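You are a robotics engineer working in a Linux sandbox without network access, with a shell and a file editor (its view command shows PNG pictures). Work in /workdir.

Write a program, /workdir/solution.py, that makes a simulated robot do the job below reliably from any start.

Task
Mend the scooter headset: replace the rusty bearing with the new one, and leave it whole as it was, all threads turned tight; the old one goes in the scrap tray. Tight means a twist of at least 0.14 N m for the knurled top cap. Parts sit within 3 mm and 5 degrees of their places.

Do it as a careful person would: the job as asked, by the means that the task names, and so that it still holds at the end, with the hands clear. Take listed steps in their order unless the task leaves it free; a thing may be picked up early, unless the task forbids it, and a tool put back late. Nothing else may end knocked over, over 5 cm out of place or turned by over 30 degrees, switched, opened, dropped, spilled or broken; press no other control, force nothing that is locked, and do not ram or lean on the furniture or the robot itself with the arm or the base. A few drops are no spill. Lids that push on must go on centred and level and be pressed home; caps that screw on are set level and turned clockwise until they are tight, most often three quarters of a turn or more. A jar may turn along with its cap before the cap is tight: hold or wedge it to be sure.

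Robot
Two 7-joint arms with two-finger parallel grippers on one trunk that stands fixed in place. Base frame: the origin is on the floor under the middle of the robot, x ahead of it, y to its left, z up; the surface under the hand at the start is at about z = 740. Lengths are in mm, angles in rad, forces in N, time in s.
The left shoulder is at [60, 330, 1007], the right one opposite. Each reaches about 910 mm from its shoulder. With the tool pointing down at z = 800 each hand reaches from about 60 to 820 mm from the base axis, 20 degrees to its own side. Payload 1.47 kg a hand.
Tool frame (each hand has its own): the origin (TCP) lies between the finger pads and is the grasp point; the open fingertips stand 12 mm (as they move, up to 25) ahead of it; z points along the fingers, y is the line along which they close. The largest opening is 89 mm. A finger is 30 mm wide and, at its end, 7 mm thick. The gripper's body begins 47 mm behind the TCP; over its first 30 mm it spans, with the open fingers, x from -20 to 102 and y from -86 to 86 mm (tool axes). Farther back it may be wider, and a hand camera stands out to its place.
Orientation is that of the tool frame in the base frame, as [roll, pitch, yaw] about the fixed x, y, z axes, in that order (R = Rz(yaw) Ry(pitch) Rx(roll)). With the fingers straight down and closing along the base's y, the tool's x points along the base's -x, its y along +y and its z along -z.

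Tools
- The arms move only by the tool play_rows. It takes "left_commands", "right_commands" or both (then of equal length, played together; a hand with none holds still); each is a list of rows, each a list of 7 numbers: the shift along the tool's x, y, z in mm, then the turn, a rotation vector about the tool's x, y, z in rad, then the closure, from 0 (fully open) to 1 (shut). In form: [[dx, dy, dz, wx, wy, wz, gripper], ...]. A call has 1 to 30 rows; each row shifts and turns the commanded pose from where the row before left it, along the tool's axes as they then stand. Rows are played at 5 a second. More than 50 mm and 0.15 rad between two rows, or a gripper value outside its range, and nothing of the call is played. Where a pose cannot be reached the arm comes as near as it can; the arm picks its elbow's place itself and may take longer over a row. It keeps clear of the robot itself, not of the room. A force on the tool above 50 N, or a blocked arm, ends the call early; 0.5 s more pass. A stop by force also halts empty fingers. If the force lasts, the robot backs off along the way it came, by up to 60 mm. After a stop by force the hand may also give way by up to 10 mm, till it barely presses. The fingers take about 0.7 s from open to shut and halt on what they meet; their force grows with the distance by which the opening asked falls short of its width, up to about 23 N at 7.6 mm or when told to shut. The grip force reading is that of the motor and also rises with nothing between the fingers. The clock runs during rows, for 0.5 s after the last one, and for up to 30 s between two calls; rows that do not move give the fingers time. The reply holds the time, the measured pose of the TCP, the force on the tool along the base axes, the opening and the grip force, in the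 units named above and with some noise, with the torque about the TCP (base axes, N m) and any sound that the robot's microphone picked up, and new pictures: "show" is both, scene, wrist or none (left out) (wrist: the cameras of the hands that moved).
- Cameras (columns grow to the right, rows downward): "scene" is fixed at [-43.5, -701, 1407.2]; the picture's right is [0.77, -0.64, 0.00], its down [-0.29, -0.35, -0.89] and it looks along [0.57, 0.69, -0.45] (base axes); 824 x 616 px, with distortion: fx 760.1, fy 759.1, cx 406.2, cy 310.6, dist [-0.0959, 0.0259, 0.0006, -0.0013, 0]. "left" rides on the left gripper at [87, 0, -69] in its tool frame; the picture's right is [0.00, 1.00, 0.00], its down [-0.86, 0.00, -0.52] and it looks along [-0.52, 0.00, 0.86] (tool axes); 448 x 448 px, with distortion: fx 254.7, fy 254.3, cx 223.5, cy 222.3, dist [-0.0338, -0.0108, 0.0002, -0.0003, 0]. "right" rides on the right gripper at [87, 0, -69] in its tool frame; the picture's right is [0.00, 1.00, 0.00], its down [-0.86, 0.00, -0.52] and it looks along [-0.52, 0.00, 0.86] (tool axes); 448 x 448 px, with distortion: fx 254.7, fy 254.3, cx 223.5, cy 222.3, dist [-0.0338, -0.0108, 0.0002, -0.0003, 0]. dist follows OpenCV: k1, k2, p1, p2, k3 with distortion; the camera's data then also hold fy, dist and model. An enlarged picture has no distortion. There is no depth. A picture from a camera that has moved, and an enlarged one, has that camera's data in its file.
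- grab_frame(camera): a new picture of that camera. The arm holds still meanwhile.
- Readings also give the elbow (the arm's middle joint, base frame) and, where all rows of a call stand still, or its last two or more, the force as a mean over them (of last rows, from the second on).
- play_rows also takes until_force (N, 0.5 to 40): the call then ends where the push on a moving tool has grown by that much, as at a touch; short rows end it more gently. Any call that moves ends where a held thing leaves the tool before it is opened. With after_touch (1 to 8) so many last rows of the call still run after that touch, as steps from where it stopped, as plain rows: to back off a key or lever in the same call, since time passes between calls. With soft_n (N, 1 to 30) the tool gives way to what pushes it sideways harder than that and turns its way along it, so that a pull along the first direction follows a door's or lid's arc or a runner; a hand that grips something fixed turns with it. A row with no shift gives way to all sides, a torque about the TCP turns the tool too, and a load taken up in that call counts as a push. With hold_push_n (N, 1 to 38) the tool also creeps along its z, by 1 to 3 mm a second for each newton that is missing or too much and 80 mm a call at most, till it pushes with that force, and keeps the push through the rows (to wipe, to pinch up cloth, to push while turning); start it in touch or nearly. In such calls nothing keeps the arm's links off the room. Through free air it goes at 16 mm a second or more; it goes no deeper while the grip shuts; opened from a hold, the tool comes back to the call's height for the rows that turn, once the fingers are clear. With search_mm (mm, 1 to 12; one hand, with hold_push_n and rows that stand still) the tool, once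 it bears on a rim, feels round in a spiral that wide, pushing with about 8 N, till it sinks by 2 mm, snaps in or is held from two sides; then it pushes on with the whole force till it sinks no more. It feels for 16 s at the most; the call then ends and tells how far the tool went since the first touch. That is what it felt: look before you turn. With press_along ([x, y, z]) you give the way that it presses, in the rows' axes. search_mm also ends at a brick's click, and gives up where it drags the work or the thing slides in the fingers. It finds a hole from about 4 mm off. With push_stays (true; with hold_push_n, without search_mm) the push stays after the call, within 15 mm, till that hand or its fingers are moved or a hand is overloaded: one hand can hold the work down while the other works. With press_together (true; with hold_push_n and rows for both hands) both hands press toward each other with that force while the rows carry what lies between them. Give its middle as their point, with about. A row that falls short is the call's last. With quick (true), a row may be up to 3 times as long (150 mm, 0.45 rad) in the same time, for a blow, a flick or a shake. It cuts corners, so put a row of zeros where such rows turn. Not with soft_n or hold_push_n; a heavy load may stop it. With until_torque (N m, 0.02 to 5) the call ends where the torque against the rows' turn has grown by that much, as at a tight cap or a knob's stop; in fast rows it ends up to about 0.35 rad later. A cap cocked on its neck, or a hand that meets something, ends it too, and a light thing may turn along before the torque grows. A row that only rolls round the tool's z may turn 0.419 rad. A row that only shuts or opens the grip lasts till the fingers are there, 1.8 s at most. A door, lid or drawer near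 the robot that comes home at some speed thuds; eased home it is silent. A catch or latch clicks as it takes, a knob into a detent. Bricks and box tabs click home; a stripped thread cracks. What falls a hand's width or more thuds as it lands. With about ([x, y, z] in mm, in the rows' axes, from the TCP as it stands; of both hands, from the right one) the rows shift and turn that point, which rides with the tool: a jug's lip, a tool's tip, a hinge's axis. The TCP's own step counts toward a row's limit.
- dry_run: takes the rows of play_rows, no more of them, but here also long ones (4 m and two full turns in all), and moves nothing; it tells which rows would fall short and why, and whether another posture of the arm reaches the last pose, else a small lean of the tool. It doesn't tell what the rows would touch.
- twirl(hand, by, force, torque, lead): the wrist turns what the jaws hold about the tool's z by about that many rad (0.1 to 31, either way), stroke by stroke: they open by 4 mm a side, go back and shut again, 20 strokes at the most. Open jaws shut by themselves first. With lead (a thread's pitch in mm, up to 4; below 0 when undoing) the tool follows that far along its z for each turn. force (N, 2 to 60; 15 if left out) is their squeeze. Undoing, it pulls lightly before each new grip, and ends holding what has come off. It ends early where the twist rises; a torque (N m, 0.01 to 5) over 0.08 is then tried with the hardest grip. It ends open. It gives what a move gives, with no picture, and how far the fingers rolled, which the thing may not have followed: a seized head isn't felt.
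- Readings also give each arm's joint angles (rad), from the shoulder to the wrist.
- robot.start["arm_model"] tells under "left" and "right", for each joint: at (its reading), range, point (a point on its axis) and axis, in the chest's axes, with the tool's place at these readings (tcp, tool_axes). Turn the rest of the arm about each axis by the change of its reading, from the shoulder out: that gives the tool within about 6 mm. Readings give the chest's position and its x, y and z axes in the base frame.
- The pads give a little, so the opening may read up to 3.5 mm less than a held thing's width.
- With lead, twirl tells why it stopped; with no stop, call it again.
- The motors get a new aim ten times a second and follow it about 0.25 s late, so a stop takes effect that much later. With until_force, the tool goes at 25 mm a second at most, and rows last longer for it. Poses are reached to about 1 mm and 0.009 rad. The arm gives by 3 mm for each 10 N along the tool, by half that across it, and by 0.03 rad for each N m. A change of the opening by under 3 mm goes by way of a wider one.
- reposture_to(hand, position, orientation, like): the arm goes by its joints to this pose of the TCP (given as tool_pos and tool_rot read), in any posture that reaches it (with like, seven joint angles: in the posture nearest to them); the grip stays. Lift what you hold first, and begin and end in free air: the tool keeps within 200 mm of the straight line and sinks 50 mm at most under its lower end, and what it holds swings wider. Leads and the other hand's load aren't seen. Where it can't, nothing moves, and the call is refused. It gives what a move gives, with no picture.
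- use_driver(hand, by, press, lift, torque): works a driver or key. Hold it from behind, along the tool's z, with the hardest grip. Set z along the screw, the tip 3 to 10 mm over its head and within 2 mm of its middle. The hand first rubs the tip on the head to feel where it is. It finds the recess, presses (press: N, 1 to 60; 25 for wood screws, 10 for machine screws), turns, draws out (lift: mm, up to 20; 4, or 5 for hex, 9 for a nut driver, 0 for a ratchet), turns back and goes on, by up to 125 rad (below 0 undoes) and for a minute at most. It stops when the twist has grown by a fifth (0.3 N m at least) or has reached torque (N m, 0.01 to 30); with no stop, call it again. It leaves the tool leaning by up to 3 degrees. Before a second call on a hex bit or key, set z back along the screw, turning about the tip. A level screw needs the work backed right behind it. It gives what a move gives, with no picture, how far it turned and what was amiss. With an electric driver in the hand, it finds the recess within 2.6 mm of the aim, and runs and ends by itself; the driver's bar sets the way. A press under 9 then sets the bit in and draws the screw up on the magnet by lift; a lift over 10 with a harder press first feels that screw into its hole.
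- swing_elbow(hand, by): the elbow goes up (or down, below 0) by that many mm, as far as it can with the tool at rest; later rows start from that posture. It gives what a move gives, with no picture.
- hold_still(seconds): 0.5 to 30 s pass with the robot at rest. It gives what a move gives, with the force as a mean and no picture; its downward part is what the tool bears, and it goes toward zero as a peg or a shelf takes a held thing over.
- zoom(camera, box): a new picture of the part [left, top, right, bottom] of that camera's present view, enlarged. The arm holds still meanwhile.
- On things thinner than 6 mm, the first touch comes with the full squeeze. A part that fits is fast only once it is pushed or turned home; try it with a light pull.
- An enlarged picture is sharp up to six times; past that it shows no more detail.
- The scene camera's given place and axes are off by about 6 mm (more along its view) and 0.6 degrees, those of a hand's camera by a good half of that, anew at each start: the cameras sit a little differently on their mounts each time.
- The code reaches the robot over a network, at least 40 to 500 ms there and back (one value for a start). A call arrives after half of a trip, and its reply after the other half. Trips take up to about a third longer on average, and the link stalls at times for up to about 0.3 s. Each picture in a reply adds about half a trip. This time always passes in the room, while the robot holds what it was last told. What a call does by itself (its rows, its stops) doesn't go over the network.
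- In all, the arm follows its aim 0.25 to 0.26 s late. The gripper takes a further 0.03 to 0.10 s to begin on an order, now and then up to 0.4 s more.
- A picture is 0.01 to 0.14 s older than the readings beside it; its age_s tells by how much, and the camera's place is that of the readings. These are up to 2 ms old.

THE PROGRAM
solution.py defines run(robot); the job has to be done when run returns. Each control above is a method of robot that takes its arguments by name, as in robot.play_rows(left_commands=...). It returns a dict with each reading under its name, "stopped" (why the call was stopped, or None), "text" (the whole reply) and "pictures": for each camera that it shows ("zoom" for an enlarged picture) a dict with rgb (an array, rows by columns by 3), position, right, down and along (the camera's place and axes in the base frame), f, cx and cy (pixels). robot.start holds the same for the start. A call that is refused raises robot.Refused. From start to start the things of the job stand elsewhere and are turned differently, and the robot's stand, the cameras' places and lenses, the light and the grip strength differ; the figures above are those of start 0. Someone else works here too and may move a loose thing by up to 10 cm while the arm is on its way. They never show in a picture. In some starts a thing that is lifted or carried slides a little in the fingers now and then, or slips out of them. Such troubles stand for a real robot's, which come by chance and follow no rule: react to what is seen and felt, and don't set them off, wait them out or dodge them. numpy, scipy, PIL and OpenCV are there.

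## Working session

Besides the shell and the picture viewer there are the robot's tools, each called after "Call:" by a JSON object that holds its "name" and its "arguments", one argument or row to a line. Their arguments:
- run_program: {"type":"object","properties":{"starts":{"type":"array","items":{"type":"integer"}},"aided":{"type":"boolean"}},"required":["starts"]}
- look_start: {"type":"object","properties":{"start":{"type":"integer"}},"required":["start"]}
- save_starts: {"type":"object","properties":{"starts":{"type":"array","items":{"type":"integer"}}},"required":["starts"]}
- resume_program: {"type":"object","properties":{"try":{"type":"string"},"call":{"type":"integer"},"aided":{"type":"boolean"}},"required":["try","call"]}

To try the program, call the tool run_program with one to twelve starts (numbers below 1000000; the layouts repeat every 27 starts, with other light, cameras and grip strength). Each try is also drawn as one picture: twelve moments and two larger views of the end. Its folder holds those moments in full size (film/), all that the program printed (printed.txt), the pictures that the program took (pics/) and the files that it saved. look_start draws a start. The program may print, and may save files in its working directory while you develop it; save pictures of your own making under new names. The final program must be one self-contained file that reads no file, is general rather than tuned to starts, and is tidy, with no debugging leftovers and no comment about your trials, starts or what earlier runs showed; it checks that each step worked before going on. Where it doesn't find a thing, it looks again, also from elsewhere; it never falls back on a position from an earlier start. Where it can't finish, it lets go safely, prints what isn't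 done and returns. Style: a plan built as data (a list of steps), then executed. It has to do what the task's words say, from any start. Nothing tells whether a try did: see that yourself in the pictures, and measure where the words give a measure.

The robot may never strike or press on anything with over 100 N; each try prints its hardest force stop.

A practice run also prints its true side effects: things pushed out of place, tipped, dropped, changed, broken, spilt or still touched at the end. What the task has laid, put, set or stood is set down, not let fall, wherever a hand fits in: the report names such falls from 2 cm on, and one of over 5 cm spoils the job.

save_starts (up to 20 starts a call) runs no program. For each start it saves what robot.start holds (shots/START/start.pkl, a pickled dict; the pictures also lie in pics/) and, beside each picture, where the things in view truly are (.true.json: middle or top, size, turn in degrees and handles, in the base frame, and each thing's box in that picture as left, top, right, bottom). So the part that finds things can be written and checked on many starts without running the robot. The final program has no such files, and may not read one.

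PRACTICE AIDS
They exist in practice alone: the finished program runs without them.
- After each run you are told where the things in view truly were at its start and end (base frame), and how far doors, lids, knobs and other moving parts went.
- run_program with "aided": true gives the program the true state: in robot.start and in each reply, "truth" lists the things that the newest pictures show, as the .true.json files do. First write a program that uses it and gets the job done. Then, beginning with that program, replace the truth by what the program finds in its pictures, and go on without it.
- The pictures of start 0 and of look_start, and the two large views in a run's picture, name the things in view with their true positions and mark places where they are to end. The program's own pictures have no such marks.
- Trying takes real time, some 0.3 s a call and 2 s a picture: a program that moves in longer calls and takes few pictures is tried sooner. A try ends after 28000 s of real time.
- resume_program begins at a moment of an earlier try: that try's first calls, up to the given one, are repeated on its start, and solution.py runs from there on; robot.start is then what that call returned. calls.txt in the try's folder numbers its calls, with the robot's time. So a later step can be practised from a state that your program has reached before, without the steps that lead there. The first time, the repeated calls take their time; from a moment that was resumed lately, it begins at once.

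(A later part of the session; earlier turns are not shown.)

Call:
{"name": "run_program", "arguments": {
  "starts": [324,325,326,327,328,329,330,331,332,333,334,335]
}}

```text
start 324: the program ran to its end; ended at 1064 s after 621 calls; force stops 0; side effects: none; picture: runs/035_start324/film.png
truly, at the start (base frame, mm): new bearing middle [311.0, 166.0, 766.0], turned -90.0 degrees; black dust cover middle [471.0, 16.0, 993.0], turned -90.0 degrees; gold headset spacer middle [471.0, 16.0, 1004.0], turned -90.0 degrees; purple headset spacer middle [471.0, 16.0, 1013.0], turned -90.0 degrees; orange bar clamp middle [471.0, 11.0, 1038.0], turned -90.0 degrees; knurled top cap middle [471.0, 16.0, 1059.0], turned -90.0 degrees; rusty bearing middle [471.0, 16.0, 981.0], turned -90.0 degrees; scrap tray top [450.0, 174.0, 756.0], turned -149.0 degrees; teal scooter middle [471.0, -194.0, 906.0], turned -90.0 degrees
truly, at the end (base frame, mm): new bearing middle [472.0, 16.0, 981.0], turned -100.0 degrees; black dust cover middle [472.0, 16.0, 993.0], turned -101.0 degrees; gold headset spacer middle [472.0, 16.0, 1003.0], turned -89.0 degrees; purple headset spacer middle [472.0, 16.0, 1013.0], turned -89.0 degrees; orange bar clamp middle [472.0, 10.0, 1038.0], turned -89.0 degrees; knurled top cap middle [472.0, 16.0, 1059.0], turned 26.0 degrees; rusty bearing middle [451.0, 175.0, 760.0], turned 169.0 degrees; scrap tray top [450.0, 174.0, 756.0], turned -149.0 degrees; teal scooter middle [471.0, -194.0, 906.0], turned -90.0 degrees
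The headset is mended.

start 325: the program ran to its end; ended at 1124 s after 578 calls; force stops 0; side effects: none; picture: runs/035_start325/film.png
truly, at the start (base frame, mm): new bearing middle [361.0, 116.0, 766.0], turned -90.0 degrees; black dust cover middle [521.0, -34.0, 993.0], turned -90.0 degrees; gold headset spacer middle [521.0, -34.0, 1004.0], turned -90.0 degrees; purple headset spacer middle [521.0, -34.0, 1013.0], turned -90.0 degrees; orange bar clamp middle [521.0, -39.0, 1038.0], turned -90.0 degrees; knurled top cap middle [521.0, -34.0, 1059.0], turned -90.0 degrees; rusty bearing middle [521.0, -34.0, 981.0], turned -90.0 degrees; scrap tray top [478.0, 123.0, 756.0], turned -154.0 degrees
truly, at the end (base frame, mm): new bearing middle [522.0, -33.0, 981.0], turned -89.0 degrees; black dust cover middle [522.0, -33.0, 993.0], turned -91.0 degrees; gold headset spacer middle [522.0, -33.0, 1003.0], turned -89.0 degrees; purple headset spacer middle [522.0, -33.0, 1013.0], turned -89.0 degrees; orange bar clamp middle [522.0, -38.0, 1038.0], turned -89.0 degrees; knurled top cap middle [522.0, -33.0, 1059.0], turned 17.0 degrees; rusty bearing middle [478.0, 125.0, 760.0], turned 169.0 degrees; scrap tray top [478.0, 124.0, 756.0], turned -154.0 degrees; teal scooter middle [522.0, -243.0, 906.0], turned -90.0 degrees
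The headset is mended.

start 326: the program ran to its end; ended at 1033 s after 592 calls; force stops 0; side effects: none; picture: runs/035_start326/film.png
truly, at the start (base frame, mm): new bearing middle [311.0, 166.0, 766.0], turned -90.0 degrees; black dust cover middle [471.0, 16.0, 993.0], turned -90.0 degrees; gold headset spacer middle [471.0, 16.0, 1004.0], turned -90.0 degrees; purple headset spacer middle [471.0, 16.0, 1013.0], turned -90.0 degrees; orange bar clamp middle [471.0, 11.0, 1038.0], turned -90.0 degrees; knurled top cap middle [471.0, 16.0, 1059.0], turned -90.0 degrees; rusty bearing middle [471.0, 16.0, 981.0], turned -90.0 degrees; scrap tray top [467.0, 161.0, 756.0], turned 3.0 degrees; teal scooter middle [471.0, -194.0, 906.0], turned -90.0 degrees
truly, at the end (base frame, mm): new bearing middle [472.0, 17.0, 981.0], turned -100.0 degrees; black dust cover middle [472.0, 17.0, 993.0], turned -102.0 degrees; gold headset spacer middle [472.0, 17.0, 1003.0], turned -91.0 degrees; purple headset spacer middle [472.0, 17.0, 1013.0], turned -91.0 degrees; orange bar clamp middle [472.0, 11.0, 1038.0], turned -91.0 degrees; knurled top cap middle [472.0, 17.0, 1059.0], turned 24.0 degrees; rusty bearing middle [467.0, 162.0, 760.0], turned -171.0 degrees; scrap tray top [467.0, 162.0, 756.0], turned 3.0 degrees; teal scooter middle [472.0, -193.0, 906.0], turned -90.0 degrees
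The headset is mended.

start 327: the program ran to its end; ended at 1063 s after 555 calls; force stops 0; side effects: none; picture: runs/035_start327/film.png
truly, at the start (base frame, mm): new bearing middle [461.0, 116.0, 766.0], turned -90.0 degrees; black dust cover middle [621.0, -34.0, 993.0], turned -90.0 degrees; gold headset spacer middle [621.0, -34.0, 1004.0], turned -90.0 degrees; purple headset spacer middle [621.0, -34.0, 1013.0], turned -90.0 degrees; orange bar clamp middle [621.0, -39.0, 1038.0], turned -90.0 degrees; knurled top cap middle [621.0, -34.0, 1059.0], turned -90.0 degrees; rusty bearing middle [621.0, -34.0, 981.0], turned -90.0 degrees; scrap tray top [606.0, 176.0, 756.0], turned 90.0 degrees
truly, at the end (base frame, mm): new bearing middle [620.0, -34.0, 981.0], turned -90.0 degrees; black dust cover middle [620.0, -34.0, 993.0], turned -90.0 degrees; gold headset spacer middle [620.0, -34.0, 1003.0], turned -90.0 degrees; purple headset spacer middle [620.0, -34.0, 1013.0], turned -90.0 degrees; orange bar clamp middle [620.0, -39.0, 1038.0], turned -91.0 degrees; knurled top cap middle [620.0, -34.0, 1059.0], turned 11.0 degrees; rusty bearing middle [606.0, 177.0, 760.0], turned -170.0 degrees; scrap tray top [606.0, 176.0, 756.0], turned 90.0 degrees; teal scooter middle [620.0, -244.0, 906.0], turned -90.0 degrees
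The headset is mended.

start 328: the program ran to its end; ended at 1011 s after 604 calls; force stops 0; side effects: none; picture: runs/035_start328/film.png
truly, at the start (base frame, mm): new bearing middle [461.0, 116.0, 766.0], turned -90.0 degrees; black dust cover middle [621.0, -34.0, 993.0], turned -90.0 degrees; gold headset spacer middle [621.0, -34.0, 1004.0], turned -90.0 degrees; purple headset spacer middle [621.0, -34.0, 1013.0], turned -90.0 degrees; orange bar clamp middle [621.0, -39.0, 1038.0], turned -90.0 degrees; knurled top cap middle [621.0, -34.0, 1059.0], turned -90.0 degrees; rusty bearing middle [621.0, -34.0, 981.0], turned -90.0 degrees; scrap tray top [606.0, 176.0, 756.0], turned 90.0 degrees
truly, at the end (base frame, mm): new bearing middle [621.0, -33.0, 981.0], turned -89.0 degrees; black dust cover middle [621.0, -34.0, 993.0], turned -90.0 degrees; gold headset spacer middle [621.0, -34.0, 1003.0], turned -90.0 degrees; purple headset spacer middle [621.0, -33.0, 1013.0], turned -89.0 degrees; orange bar clamp middle [621.0, -39.0, 1038.0], turned -89.0 degrees; knurled top cap middle [621.0, -33.0, 1059.0], turned -34.0 degrees; rusty bearing middle [610.0, 177.0, 760.0], turned -179.0 degrees; scrap tray top [606.0, 176.0, 756.0], turned 90.0 degrees; teal scooter middle [621.0, -243.0, 906.0], turned -90.0 degrees
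The headset is mended.

start 329: the program ran to its end; ended at 1299 s after 598 calls; force stops 0; side effects: none; picture: runs/035_start329/film.png
truly, at the start (base frame, mm): new bearing middle [311.0, 166.0, 766.0], turned -90.0 degrees; black dust cover middle [471.0, 16.0, 993.0], turned -90.0 degrees; gold headset spacer middle [471.0, 16.0, 1004.0], turned -90.0 degrees; purple headset spacer middle [471.0, 16.0, 1013.0], turned -90.0 degrees; orange bar clamp middle [471.0, 11.0, 1038.0], turned -90.0 degrees; knurled top cap middle [471.0, 16.0, 1059.0], turned -90.0 degrees; rusty bearing middle [471.0, 16.0, 981.0], turned -90.0 degrees; scrap tray top [439.0, 169.0, 756.0], turned 10.0 degrees
truly, at the end (base frame, mm): new bearing middle [472.0, 16.0, 981.0], turned -101.0 degrees; black dust cover middle [472.0, 16.0, 993.0], turned -102.0 degrees; gold headset spacer middle [472.0, 17.0, 1003.0], turned -90.0 degrees; purple headset spacer middle [472.0, 17.0, 1013.0], turned -90.0 degrees; orange bar clamp middle [472.0, 11.0, 1038.0], turned -90.0 degrees; knurled top cap middle [472.0, 16.0, 1059.0], turned 23.0 degrees; rusty bearing middle [440.0, 171.0, 760.0], turned -160.0 degrees; scrap tray top [439.0, 169.0, 756.0], turned 10.0 degrees; teal scooter middle [472.0, -194.0, 906.0], turned -90.0 degrees
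The headset is mended.

start 330: the program ran to its end; ended at 1939 s after 1050 calls; force stops 0; side effects: none; picture: runs/035_start330/film.png
truly, at the start (base frame, mm): new bearing middle [461.0, 116.0, 766.0], turned -90.0 degrees; black dust cover middle [621.0, -34.0, 993.0], turned -90.0 degrees; gold headset spacer middle [621.0, -34.0, 1004.0], turned -90.0 degrees; purple headset spacer middle [621.0, -34.0, 1013.0], turned -90.0 degrees; orange bar clamp middle [621.0, -39.0, 1038.0], turned -90.0 degrees; knurled top cap middle [621.0, -34.0, 1059.0], turned -90.0 degrees; rusty bearing middle [621.0, -34.0, 981.0], turned -90.0 degrees; scrap tray top [603.0, 105.0, 756.0], turned -168.0 degrees
truly, at the end (base frame, mm): new bearing middle [461.0, 116.0, 766.0], turned -90.0 degrees; black dust cover middle [621.0, -34.0, 993.0], turned -90.0 degrees; gold headset spacer middle [621.0, -34.0, 1003.0], turned -90.0 degrees; purple headset spacer middle [621.0, -34.0, 1013.0], turned -90.0 degrees; orange bar clamp middle [621.0, -39.0, 1038.0], turned -90.0 degrees; knurled top cap middle [470.0, -73.0, 765.0], turned -158.0 degrees; rusty bearing middle [621.0, -34.0, 981.0], turned -90.0 degrees; scrap tray top [603.0, 105.0, 756.0], turned -168.0 degrees; teal scooter middle [621.0, -244.0, 906.0], turned -90.0 degrees
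Stopped because the top cap cannot be taken up. Not done: unscrew the top cap and put it aside; measure the open headset; take off the bar clamp; take off the purple spacer; take off the gold spacer; take off the dust cover; take off the centring ring; put the rusty bearing in the scrap tray; fit the new bearing; fit the centring ring; fit the dust cover; fit the gold spacer; fit the purple spacer; fit the bar clamp; screw the top cap on tight; check the headset

start 331: the program ran to its end; ended at 968 s after 575 calls; force stops 0; side effects: none; picture: runs/035_start331/film.png
truly, at the start (base frame, mm): new bearing middle [461.0, 116.0, 766.0], turned -90.0 degrees; black dust cover middle [621.0, -34.0, 993.0], turned -90.0 degrees; gold headset spacer middle [621.0, -34.0, 1004.0], turned -90.0 degrees; purple headset spacer middle [621.0, -34.0, 1013.0], turned -90.0 degrees; orange bar clamp middle [621.0, -39.0, 1038.0], turned -90.0 degrees; knurled top cap middle [621.0, -34.0, 1059.0], turned -90.0 degrees; rusty bearing middle [621.0, -34.0, 981.0], turned -90.0 degrees; scrap tray top [606.0, 176.0, 756.0], turned 90.0 degrees
truly, at the end (base frame, mm): new bearing middle [620.0, -34.0, 981.0], turned -90.0 degrees; black dust cover middle [620.0, -34.0, 993.0], turned -89.0 degrees; gold headset spacer middle [620.0, -34.0, 1003.0], turned -89.0 degrees; purple headset spacer middle [620.0, -34.0, 1013.0], turned -89.0 degrees; orange bar clamp middle [620.0, -40.0, 1038.0], turned -90.0 degrees; knurled top cap middle [621.0, -34.0, 1059.0], turned 19.0 degrees; rusty bearing middle [609.0, 175.0, 760.0], turned -170.0 degrees; scrap tray top [606.0, 176.0, 756.0], turned 90.0 degrees; teal scooter middle [621.0,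 -244.0, 906.0], turned -90.0 degrees
The headset is mended.

start 332: the program ran to its end; ended at 1072 s after 568 calls; force stops 0; side effects: none; picture: runs/035_start332/film.png
truly, at the start (base frame, mm): new bearing middle [461.0, 116.0, 766.0], turned -90.0 degrees; black dust cover middle [621.0, -34.0, 993.0], turned -90.0 degrees; gold headset spacer middle [621.0, -34.0, 1004.0], turned -90.0 degrees; purple headset spacer middle [621.0, -34.0, 1013.0], turned -90.0 degrees; orange bar clamp middle [621.0, -39.0, 1038.0], turned -90.0 degrees; knurled top cap middle [621.0, -34.0, 1059.0], turned -90.0 degrees; rusty bearing middle [621.0, -34.0, 981.0], turned -90.0 degrees; scrap tray top [606.0, 176.0, 756.0], turned 90.0 degrees; teal scooter middle [621.0, -244.0, 906.0], turned -90.0 degrees
truly, at the end (base frame, mm): new bearing middle [620.0, -34.0, 981.0], turned -91.0 degrees; black dust cover middle [620.0, -33.0, 993.0], turned -91.0 degrees; gold headset spacer middle [620.0, -33.0, 1003.0], turned -91.0 degrees; purple headset spacer middle [620.0, -33.0, 1013.0], turned -91.0 degrees; orange bar clamp middle [620.0, -39.0, 1038.0], turned -91.0 degrees; knurled top cap middle [620.0, -33.0, 1059.0], turned 23.0 degrees; rusty bearing middle [605.0, 177.0, 760.0], turned -169.0 degrees; scrap tray top [606.0, 176.0, 756.0], turned 90.0 degrees; teal scooter middle [621.0, -243.0, 906.0], turned -90.0 degrees
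The headset is mended.

start 333: the program ran to its end; ended at 1349 s after 772 calls; force stops 0; side effects: none; picture: runs/035_start333/film.png
truly, at the start (base frame, mm): new bearing middle [311.0, 166.0, 766.0], turned -90.0 degrees; black dust cover middle [471.0, 16.0, 993.0], turned -90.0 degrees; gold headset spacer middle [471.0, 16.0, 1004.0], turned -90.0 degrees; purple headset spacer middle [471.0, 16.0, 1013.0], turned -90.0 degrees; orange bar clamp middle [471.0, 11.0, 1038.0], turned -90.0 degrees; knurled top cap middle [471.0, 16.0, 1059.0], turned -90.0 degrees; rusty bearing middle [471.0, 16.0, 981.0], turned -90.0 degrees; scrap tray top [303.0, 22.0, 756.0], turned 103.0 degrees
truly, at the end (base frame, mm): new bearing middle [472.0, 16.0, 981.0], turned -100.0 degrees; black dust cover middle [472.0, 16.0, 993.0], turned -84.0 degrees; gold headset spacer middle [472.0, 16.0, 1004.0], turned -100.0 degrees; purple headset spacer middle [472.0, 16.0, 1013.0], turned -65.0 degrees; orange bar clamp middle [472.0, 10.0, 1038.0], turned -90.0 degrees; knurled top cap middle [472.0, 16.0, 1059.0], turned 20.0 degrees; rusty bearing middle [302.0, 21.0, 760.0], turned -83.0 degrees; scrap tray top [303.0, 22.0, 756.0], turned 103.0 degrees; teal scooter middle [471.0, -194.0, 906.0], turned -90.0 degrees
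The headset is mended.

start 334: the program ran to its end; ended at 1018 s after 604 calls; force stops 0; side effects: none; picture: runs/035_start334/film.png
truly, at the start (base frame, mm): new bearing middle [311.0, 166.0, 766.0], turned -90.0 degrees; black dust cover middle [471.0, 16.0, 993.0], turned -90.0 degrees; gold headset spacer middle [471.0, 16.0, 1004.0], turned -90.0 degrees; purple headset spacer middle [471.0, 16.0, 1013.0], turned -90.0 degrees; orange bar clamp middle [471.0, 11.0, 1038.0], turned -90.0 degrees; knurled top cap middle [471.0, 16.0, 1059.0], turned -90.0 degrees; rusty bearing middle [471.0, 16.0, 981.0], turned -90.0 degrees; scrap tray top [437.0, 184.0, 756.0], turned 94.0 degrees; teal scooter middle [471.0, -194.0, 906.0], turned -90.0 degrees
truly, at the end (base frame, mm): new bearing middle [472.0, 17.0, 981.0], turned -100.0 degrees; black dust cover middle [472.0, 17.0, 993.0], turned -99.0 degrees; gold headset spacer middle [472.0, 17.0, 1004.0], turned -89.0 degrees; purple headset spacer middle [472.0, 17.0, 1013.0], turned -88.0 degrees; orange bar clamp middle [472.0, 12.0, 1038.0], turned -89.0 degrees; knurled top cap middle [472.0, 17.0, 1059.0], turned 21.0 degrees; rusty bearing middle [437.0, 182.0, 760.0], turned -160.0 degrees; scrap tray top [437.0, 185.0, 756.0], turned 94.0 degrees; teal scooter middle [472.0, -193.0, 906.0], turned -90.0 degrees
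The headset is mended.

start 335: the program ran to its end; ended at 1121 s after 664 calls; force stops 0; side effects: none; picture: runs/035_start335/film.png
truly, at the start (base frame, mm): new bearing middle [411.0, 216.0, 766.0], turned -90.0 degrees; black dust cover middle [571.0, 66.0, 993.0], turned -90.0 degrees; gold headset spacer middle [571.0, 66.0, 1004.0], turned -90.0 degrees; purple headset spacer middle [571.0, 66.0, 1013.0], turned -90.0 degrees; orange bar clamp middle [571.0, 61.0, 1038.0], turned -90.0 degrees; knurled top cap middle [571.0, 67.0, 1059.0], turned -90.0 degrees; rusty bearing middle [571.0, 66.0, 981.0], turned -90.0 degrees; scrap tray top [556.0, 276.0, 756.0], turned 90.0 degrees
truly, at the end (base frame, mm): new bearing middle [572.0, 67.0, 981.0], turned -90.0 degrees; black dust cover middle [572.0, 67.0, 993.0], turned -92.0 degrees; gold headset spacer middle [572.0, 67.0, 1003.0], turned -92.0 degrees; purple headset spacer middle [572.0, 67.0, 1013.0], turned -91.0 degrees; orange bar clamp middle [572.0, 62.0, 1038.0], turned -90.0 degrees; knurled top cap middle [572.0, 67.0, 1059.0], turned 22.0 degrees; rusty bearing middle [556.0, 277.0, 760.0], turned -160.0 degrees; scrap tray top [556.0, 277.0, 756.0], turned 90.0 degrees; teal scooter middle [572.0, -143.0, 906.0], turned -90.0 degrees
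The headset is mended.
```

```bash
cd /workdir && sed -n 330,760p main.py
```

```text
    s, t = np.linalg.lstsq(np.stack([u, -v], 1), b - a, rcond=None)[0]
    return (a + s * u + b + t * v) / 2, np.linalg.norm(a + s * u - b - t * v)


def lug_heading(view, top):
    """The way in which the clamp's two lugs point."""
    ways = unit(np.arange(0, 360, 0.25))
    points = top - 3 * UP + np.linspace(25, 30, 6)[:, None, None] * ways
    orange = (view.sample(view.likeness(ANY_ORANGE), points) > 0.5).mean(0) > 0.5
    rough = bearing_of(orange @ ways)
    turns = wrap(np.arange(0, 360, 0.25) - rough)
    turns = turns[orange & (np.abs(turns) < 35)]
    if len(turns) < 60 or not 28 < np.ptp(turns) < 55:
        raise Mishap("the clamp's lugs are not to be seen")
    return wrap(rough + (turns.min() + turns.max()) / 2)


def tray_corners(view, guess, reach):
    """The corners of the tray's rim, or None unless its whole outline is seen."""
    plan, places = view.ground_plan(RED, guess, reach)
    mask = cv2.morphologyEx((plan > 0.5).astype(np.uint8), cv2.MORPH_OPEN, np.ones((3, 3)))
    count, labels, stats, _ = cv2.connectedComponentsWithStats(mask)
    large = [label for label in range(1, count) if stats[label, cv2.CC_STAT_AREA] > 400]
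    if not large:
        return None
    box = cv2.minAreaRect(places[np.isin(labels, large)][:, :2].astype(np.float32))
    if np.abs(np.sort(box[1]) - TRAY_SIZE).max() > 16:
        return None
    return np.array([at_height(corner, guess[2]) for corner in cv2.boxPoints(box)])


def ring_of(radius, *heights):
    return np.vstack([radius * AROUND[::3] + height * UP for height in heights])


# The clamp in its own frame (x along the lugs) as convex pieces: corners, shade, place in depth.
GROUND, PAINT, BOLT = range(3)
CLAMP_PIECES = [(ring_of(20.25, -20, 20), PAINT, (0, 0, 0)),
                (np.array(list(product((19, 32), (-9.7, 9.7), (-20, 20)))), PAINT, (26, 0, 0)),
                *[(ring_of(4.3, -10, -14)[:, [0, 2, 1]] + (26, 0, z), BOLT, (26, -12, 0)) for z in (-10, 10)],
                *[(ring_of(2.4, 10)[:, [0, 2, 1]] + (26, 0, z), BOLT, (26, 10, 0)) for z in (-10, 10)]]
CLAMP_MOUTHS = (ring_of(14.6, -20), ring_of(14.6, 20))
# The ways in which it can lie: tilt, spin and the height of its middle.
CLAMP_RESTS = ((0, 0, 20), (180, 0, 20), (90, 70, 20), (90, -70, 20), (90, 0, 32), (90, 180, 20))


def clamp_rest(view, guess, ground, may_be_over):
    """How the clamp lies near guess, by its outline and its bolts; or None."""
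    scale = 2 * np.linalg.norm(guess - view.position) / view.focal[0]
    dark = BLACK._replace(saturation=(-1, 0.62), value=(-1, 0.55 * np.median(view.rgb.max(-1))))
    paint, bolts = (cv2.resize(view.likeness(colour), None, fx=scale, fy=scale, interpolation=cv2.INTER_AREA)
                    for colour in (ANY_ORANGE, dark))

    def misfit(values, tilt, spin, height):
        middle, axes = at_height(values, ground + height), attitude(values[2], tilt, spin)
        eye, drawing = (view.position - middle) @ axes, np.zeros(paint.shape, np.uint8)

        def outline(corners):
            return cv2.convexHull((view.pixels(middle + corners @ axes.T) * scale * 8).astype(np.int32))

        for corners, shade, _ in sorted(CLAMP_PIECES, key=lambda piece: -np.linalg.norm(eye - piece[2])):
            cv2.fillConvexPoly(drawing, outline(corners), shade, shift=3)
        area, bore = cv2.intersectConvexConvex(*map(outline, CLAMP_MOUTHS))
        if area > 0:
            cv2.fillConvexPoly(drawing, bore.astype(np.int32), GROUND, shift=3)
        gain = (2 * paint[drawing == PAINT] - 1).sum() + 4 * (bolts[drawing == BOLT] - 0.3).sum()
        return -gain / max(paint.sum(), 2500) + (0.1 if tilt and not may_be_over else 0)

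    fits = []
    for way in CLAMP_RESTS:
        starts = [at_height(guess - 3 * attitude(heading, *way[:2])[:, 0], heading) for heading in range(0, 360, 15)]
        for start in sorted(starts, key=lambda values: misfit(values, *way))[:4]:
            search = dict(initial_simplex=np.vstack([start, start + np.diag([3, 3, 8])]), xatol=0.3, fatol=0.01)
            fit = minimize(misfit, start, way, method='Nelder-Mead', options=search)
            fits.append((fit.fun, tuple(fit.x), way))
    miss, values, (tilt, spin, height) = min(fits)
    axes = attitude(values[2], tilt, spin)
    return Rest(at_height(values, ground + height), axes[:, 2], axes[:, 0]) if miss < -0.45 else None


def edge_gauge(view, guess):
    """A function that tells, from 0 to 1, how plainly edges run through points near guess along their tangents."""
    sight = view.position - guess
    shades = cv2.GaussianBlur(np.sqrt(view.rgb), (0, 0), 0.3 * view.focal[0] / np.linalg.norm(sight))

    def edginess(points, tangents):
        across = np.cross(tangents, sight)
        across *= 0.7 / np.linalg.norm(across, axis=1, keepdims=True)
        inner, outer = (view.sample(shades, points + sign * across) for sign in (-1, 1))
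        return np.minimum(np.linalg.norm(outer - inner, axis=-1) / 0.08, 1)

    return edginess


def shifts(span):
    return np.array([[(x, y, 0.0)] for x, y in product(range(-span, span + 1), repeat=2)])


def cap_rest(view, guess, ground):
    """How the cap lies near guess, by the rims of its head: level, keeled over or on its rim; or None."""
    sight, edginess, grid = view.position - guess, edge_gauge(view, guess), shifts(12)

    def fit(heading, tilt, height, radius=18.6):
        middles, axes = view.in_line(guess, ground + height) + grid, attitude(heading, tilt)
        ways, axis = AROUND[::2] @ axes.T, axes[:, 2]
        near = math.copysign(CAP.body / 2, sight @ axis) * axis
        shown = ways @ sight > 0
        rims = np.vstack([near + radius * ways, radius * ways[shown] - near])
        score = (edginess(middles + rims, np.cross(axis, np.vstack([ways, ways[shown]]))) - 0.35).sum(-1) / len(ways)
        if tilt == 90:
            ends = np.array([side * radius * axes[:, 1] + along * axis for side in (-1, 1) for along in (-5, -2, 2, 5)])
            score *= edginess(middles + ends, axis[None]).reshape(-1, 2, 4).mean(-1).min(-1)
        return score.max(), Rest(middles[np.argmax(score), 0], axis)

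    score, rest = max(fit(0, 0, 19), fit(0, 0, 7), key=itemgetter(0))
    if score < 0.82 and fit_circles(view, rest.middle + CAP.body / 2 * UP, CAP.edges, 3, 14)[1] < 0.55:
        tumbled = [fit(heading, *way) for heading in range(0, 360, 10) for way in ((41, 17.7, 17.8), (90, 19))]
        score, rest = max((score - 0.25, rest), *tumbled, key=itemgetter(0))
    if abs(rest.axis[2]) < 0.1:
        ends = view.sample(view.rgb, rest.middle + np.array([[[-13], [13]]]) * rest.axis).max(-1)[0]
        rest = rest._replace(axis=rest.axis * (1 if ends[0] < ends[1] else -1))
    return rest if score > 0.4 else None


def leaning_rest(view, ring, guess, ground):
    """How a ring near guess leans on something; None unless that fits its rims better than lying level."""
    sight, edginess, grid = view.position - guess, edge_gauge(view, guess), shifts(6)
    (outer, _), (inner, _) = faces = ring.edges[0], ring.edges[-1]

    def fit(heading, tilt):
        axes = attitude(heading, tilt)
        ways, axis = AROUND[::2] @ axes.T, axes[:, 2]
        middles = view.in_line(guess, ground + ring.body / 2 * axis[2] - outer * axes[2, 0]) + grid
        lower = np.where(ways @ sight > 0, outer, inner)[:, None] * ways - ring.body / 2 * axis
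        rims = np.vstack([*[radius * ways + (ring.body / 2 + height) * axis for radius, height in faces], lower])
        score = edginess(middles + rims, np.cross(axis, np.tile(ways, (3, 1)))).mean(-1)
        return score.max(), Rest(middles[np.argmax(score), 0], axis)

    score, rest = max((fit(*way) for way in product(range(0, 360, 15), (28, 36, 44, 55))), key=itemgetter(0))
    return rest if score > fit(0, 0)[0] + 0.06 else None


def rim_rest(view, ring, guess, ground):
    """How a ring near guess stands on its rim or leans steeply; or None."""
    width = ring.hold.width
    for rough in patches(view, ring, view.in_line(guess, ground + width / 2), 35):
        plan, places = view.ground_plan(rim_colour(view, ring), rough, 40)
        points = places[(plan > 0.4) & (RADIUS < width / 2 + 7)][:, :2]
        ways = np.linalg.svd(points - points.mean(0), full_matrices=False)[2]
        low, high = np.percentile(points @ ways.T, (1, 99), axis=0)
        length, breadth = high - low
        if -12 < length - width < 5 and breadth < 0.8 * width:
            return Rest(at_height((low + high) / 2 @ ways, ground + width / 2), at_height(ways[1], 0))
    return None


def upside_down(view, part, top, lugs):
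    if part is CLAMP:
        heads = np.array(list(product((23.5, 25, 27, 28.5), (11.5, 12.3, 13.1), (-10,))))
        right, left = (view.sample(view.rgb, (top + heads * (1, side, 1) @ attitude(bearing_of(lugs), 0).T)[None])
                       for side in (-1, 1))
        return (left @ (1, 0, -0.8)).mean() < (right @ (1, 0, -0.8)).mean()
    if part.underside is None:
        return False
    radii, half, contrast = part.underside
    return np.median(view.contrast(top, np.array(radii), half), axis=-1).max() > contrast


def make_out(view, part, guess, ground, may_be_over):
    """How the part rests on the ground near guess, or None if it is not there."""
    middle = view.in_line(guess, ground + min(part.height, 28))
    found = spots(view, part, middle, 30)
    if not found and part is CAP and may_be_over:
        found = patches(view, part, middle, 30)
    if not found:
        return None if part in (CAP, CLAMP) else rim_rest(view, part, guess, ground)
    rough, lugs = found[0], None
    if part in (CAP, CLAMP):
        rest = cap_rest(view, rough, ground) if part is CAP else clamp_rest(view, rough, ground, may_be_over)
        if rest is None or abs(rest.axis[2]) < 0.9:
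            return rest
        rough, lugs = view.in_line(rest.middle + part.body / 2 * UP, ground + part.height), rest.lugs
    top, share = fit_circles(view, rough, part.edges, 3, 14)
    if may_be_over and part not in (CAP, CLAMP) and share < 0.47 and top[2] > ground + part.height + 3:
        rest = leaning_rest(view, part, rough, ground)
        if rest:
            return rest
    if share < 0.25:
        top = rough
    if may_be_over and upside_down(view, part, top, lugs):
        return Rest(view.in_line(top, ground + part.body) - part.body / 2 * UP, -UP, lugs)
    raised = part.height < 20 and share > 0.4 and top[2] > ground + part.height + 0.6 * STAND
    level = ground + part.height + (STAND if raised else 0)
    squarely = part is not CLAMP or angle_between(view.position - top, UP) < 15
    sure = share > 0.4 and abs(top[2] - level) < 5 and squarely
    return Rest(view.in_line(top, level) - part.body / 2 * UP, UP, lugs, sure)


# ---------------------------------------------------------------- moving

def fingertip(opening):
    """How far the fingertips stand ahead of the TCP; they swing on links as they close."""
    return math.sqrt(55 ** 2 - (opening / 2 - 9) ** 2) - 29.94


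def pinch(hold):
    """The point of the pads that takes the part, in the tool's frame."""
    return np.array([hold.corner, 0.0, fingertip(hold.width)])


class Place(namedtuple('Place', 'hold point heading')):
    """Where the hand is: the pinch of a hold at a point, with the fingers leaning toward heading."""

    @property
    def axes(self):
        (c, s), (cl, sl) = ((math.cos(a), math.sin(a)) for a in np.radians([self.heading, self.hold.lean]))
        return np.array([[c * cl, s, c * sl], [s * cl, -c, s * sl], [sl, 0, -cl]])

    @property
    def pose(self):
        axes = self.axes
        return self.point - axes @ pinch(self.hold), axes

    def moved(self, by):
        return self._replace(point=self.point + by)

    def at_height(self, z):
        return self._replace(point=at_height(self.point, z))

    def leaning(self, lean):
        return self._replace(hold=self.hold._replace(lean=lean))

    def resembles(self, other, within):
        return (np.linalg.norm(self.point - other.point) < within and abs(self.heading - other.heading) < 22
                and self.hold.lean == other.hold.lean)


def path(places, step):
    """The places after the first with more between them, at most step and 8 degrees apart."""
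    found = []
    for a, b in zip(places, places[1:]):
        shift, turn, lean = b.point - a.point, b.heading - a.heading, b.hold.lean - a.hold.lean
        count = max(1, math.ceil(max(np.linalg.norm(shift) / step, math.hypot(turn, lean) / 7.9)))
        found += [Place(b.hold, a.point + shift * share, a.heading + turn * share).leaning(a.hold.lean + lean * share)
                  for share in np.linspace(0, 1, count + 1)[1:]]
    return found


@lru_cache
def hand_outline(opening):
    """Balls (x, y, z, radius) in the tool's frame: the fingers, the body, the camera and the wrist."""
    half, tip = opening / 2, fingertip(opening)
    finger = [*[(x, half + 3.5, tip - 4, 4.5) for x in (-11, 0, 11)], *[(x, half + 5, tip - 20, 8) for x in (-7, 7)]]
    body = [(0, half + 13, -25, 17), (0, 0.6 * half + 38, -52, 20), (0, 35, -88, 32)]
    middle = [(88, 0, -72, 20), (55, 0, -92, 20), (0, 0, -125, 43), (0, 0, -185, 45), (0, 0, -WRIST_BACK, 58)]
    return np.array([(x, side * y, z, r) for x, y, z, r in finger + body for side in (-1, 1)] + middle)


FINGER_BALLS, FOREARM_BALLS = 10, 6


def wrist_and_elbow(place):
    """Where the wrist is, and about where the elbow is when it is up."""
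    position, axes = place.pose
    wrist = position - WRIST_BACK * axes[:, 2]
    span = np.linalg.norm(wrist - SHOULDER)
    bend = math.acos(np.clip((UPPER_ARM ** 2 + span ** 2 - FOREARM ** 2) / (2 * UPPER_ARM * span), -1, 1))
    rise = math.asin((wrist - SHOULDER)[2] / span) + bend
    return wrist, SHOULDER + UPPER_ARM * (math.cos(rise) * unit(bearing_of(wrist - SHOULDER)) + math.sin(rise) * UP)


def hand_balls(place):
    """Balls (x, y, z, radius) in the base frame that cover the open hand."""
    position, axes = place.pose
    balls = hand_outline(round(min(place.hold.width + place.hold.play, OPEN)))
    return np.column_stack([position + balls[:, :3] @ axes.T, balls[:, 3]])


def underside(balls):
    return (balls[:, 2] - balls[:, 3]).min()


def strain(place):
    """A cost for how near the arm comes to its limits there."""
    wrist, elbow = wrist_and_elbow(place)
    span, skew = np.linalg.norm(wrist - SHOULDER), place.heading - bearing_of(wrist - SHOULDER)
    bend = angle_between(wrist - elbow, place.axes[:, 2])
    return (2 * max(0, 290 - span) + 3 * max(0, span - 670) + 2 * max(0, 30 - bend) + 2 * max(0, bend - 115)
            + 3 * max(0, abs(skew) - 135))


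class Arm:
    """A model of the right arm, to foresee where its joints go as it follows the hand."""

    def __init__(self, start):
        model, chest = start['arm_model']['right'], np.array(start['chest axes'])
        self.readings, self.limits = np.array(model['at']), np.array(model['range']) + (0.03, -0.03)
        self.limits[3] = ELBOW_RANGE
        self.points = start['chest position'] + np.array([*model['point'], model['tcp']]) @ chest
        self.axes, self.tool = np.array(model['axis']) @ chest, (model['tool_axes'] @ chest).T

    def bent(self, joints):
        """The places of the joints and the TCP, the joints' axes and the tool's axes."""
        turns = Rotation.from_rotvec(self.axes * (joints - self.readings)[:, None]).as_matrix()
        turns = np.array(list(accumulate(turns, np.matmul)))
        links, axes = (np.einsum('nij,nj->ni', turns, ways) for ways in (np.diff(self.points, axis=0), self.axes))
        return np.cumsum([self.points[0], *links], axis=0), axes, turns[-1] @ self.tool

    def forearm(self, joints, places):
        """Balls that cover the forearm on its way through the places; None if a joint comes to its end.

        The joints change as little as they can from one place to the next.
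        """
        low, high = np.minimum(self.limits[:, 0], joints - 0.02), np.maximum(self.limits[:, 1], joints + 0.02)
        balls = []
        for position, tool in (place.pose for place in places):
            for _ in range(8):
                points, axes, now = self.bent(joints)
                miss = np.append((position - points[-1]) / 300, Rotation.from_matrix(tool @ now.T).as_rotvec())
                if np.linalg.norm(miss) < 0.01:
                    break
                rates = np.hstack([np.cross(axes, points[-1] - points[:-1]) / 300, axes])
                step = rates @ np.linalg.solve(rates.T @ rates + 1e-4 * np.eye(6), miss)
                joints = joints + step / max(1, np.abs(step).max() / 0.3)
            if np.linalg.norm(miss) > 0.01 or np.any((joints < low) | (joints > high)):
                return None
            housing = [points[5] + side * axes[5] for side in (-35, 35)]
            balls += [[*point, 52] for point in (*np.linspace(points[3], points[5], 5)[:-1], *housing)]
        return np.array(balls)


class Hand:
    """The right hand with its camera."""

    def __init__(self, robot):
        self.robot = robot
        self.state = robot.start
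        self.closure = 0.0
        self.load = None          # the part in the fingers
        self.load_width = 0
        self.hold = RING          # how it is held
        self.lost = None          # the part that has just slipped
        self.aim = None           # the place that it was last sent to
        self.barred = []          # the aims on the way to which it was stopped
        self.mount = np.zeros(6)
        self.balance = np.ones(3)
        self.lens = View(robot.start['pictures']['right'])
        self.eye = (self.lens.position - self.position) @ self.axes
        self.eye_axes = self.axes.T @ self.lens.axes

    @property
    def position(self):
        return np.array(self.state['right_tool_pos'], float)

    @property
    def axes(self):
        return Rotation.from_euler('xyz', self.state['right_tool_rot']).as_matrix()

    @property
    def heading(self):
        return in_wrist_range(bearing_of(self.axes[:, 1]) + 90)

    @property
    def force(self):
        return np.array(self.state.get('right_mean force', self.state['right_ft_force']), float)

    @property
    def twist(self):
        return self.state['right_wrist_torque'][2]

    @property
    def opening(self):
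        return self.state['right_grip_width']

    @property
    def joints(self):
        return np.array(self.state['right_joint angles'], float)

    @property
    def wound_up(self):
        return abs(self.joints[2]) > 0.7 or abs(self.joints[4]) > 2.1 or self.joints[5] < -0.3

    def point(self, hold):
        return self.position + self.axes @ pinch(hold)

    def place(self, hold):
        ahead = self.axes[:, 2]
        lean = math.degrees(math.atan2(ahead @ unit(self.heading), -ahead[2]))
        return Place(hold._replace(lean=lean), self.point(hold), self.heading)

    def rows_to(self, poses, longest=1):
        rows, (position, axes) = [], (self.position, self.axes)
        for next_position, next_axes in poses:
            shift, turn = next_position - position, Rotation.from_matrix(axes.T @ next_axes).as_rotvec()
            count = 1 + int(max(np.linalg.norm(shift) / 49, np.linalg.norm(turn) / 0.149) / longest)
            for i in range(count):
                now = axes @ Rotation.from_rotvec(turn * i / count).as_matrix()
                rows.append([*(shift @ now / count).tolist(), *(turn / count).tolist(), self.closure])
            position, axes = next_position, next_axes
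        return rows

    def still(self, count):
        return [[0, 0, 0, 0, 0, 0, self.closure]] * count

    def play(self, rows, **limit):
        """Plays the rows and tells why they stopped, if they did."""
        for first in range(0, len(rows), 30):
            self.state = self.robot.play_rows(right_commands=rows[first:first + 30], **limit)
            stopped = self.state['stopped']
            if self.load and (self.opening < self.load_width - 3.5 or 'left the tool' in (stopped or '')):
                self.lost, self.load = self.load, None
                raise Mishap(f'the {self.lost.name} slipped in the fingers')
            if stopped:
                return stopped
        return None

    def follow(self, poses, **limit):
        """Goes through the poses and comes to rest; True if the limit on force or twist ended that."""
        stopped = self.play(self.rows_to(poses) + self.still(2), **limit)
        if stopped and 'left the tool' in stopped:
            nearest = np.argmin([np.linalg.norm(position - self.position) + 200 * np.linalg.norm(axes - self.axes)
                                 for position, axes in poses])
            return self.follow(poses[nearest:], **limit)
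        if stopped:
            self.play(self.still(2))
            if not limit or 'asked' not in stopped:
                self.barred.append(self.aim)
                raise Mishap(f'the arm was stopped ({stopped})')
        elif np.linalg.norm(self.position - poses[-1][0]) > 15:
            raise Mishap('the arm fell short of its aim')
        return bool(stopped)
```

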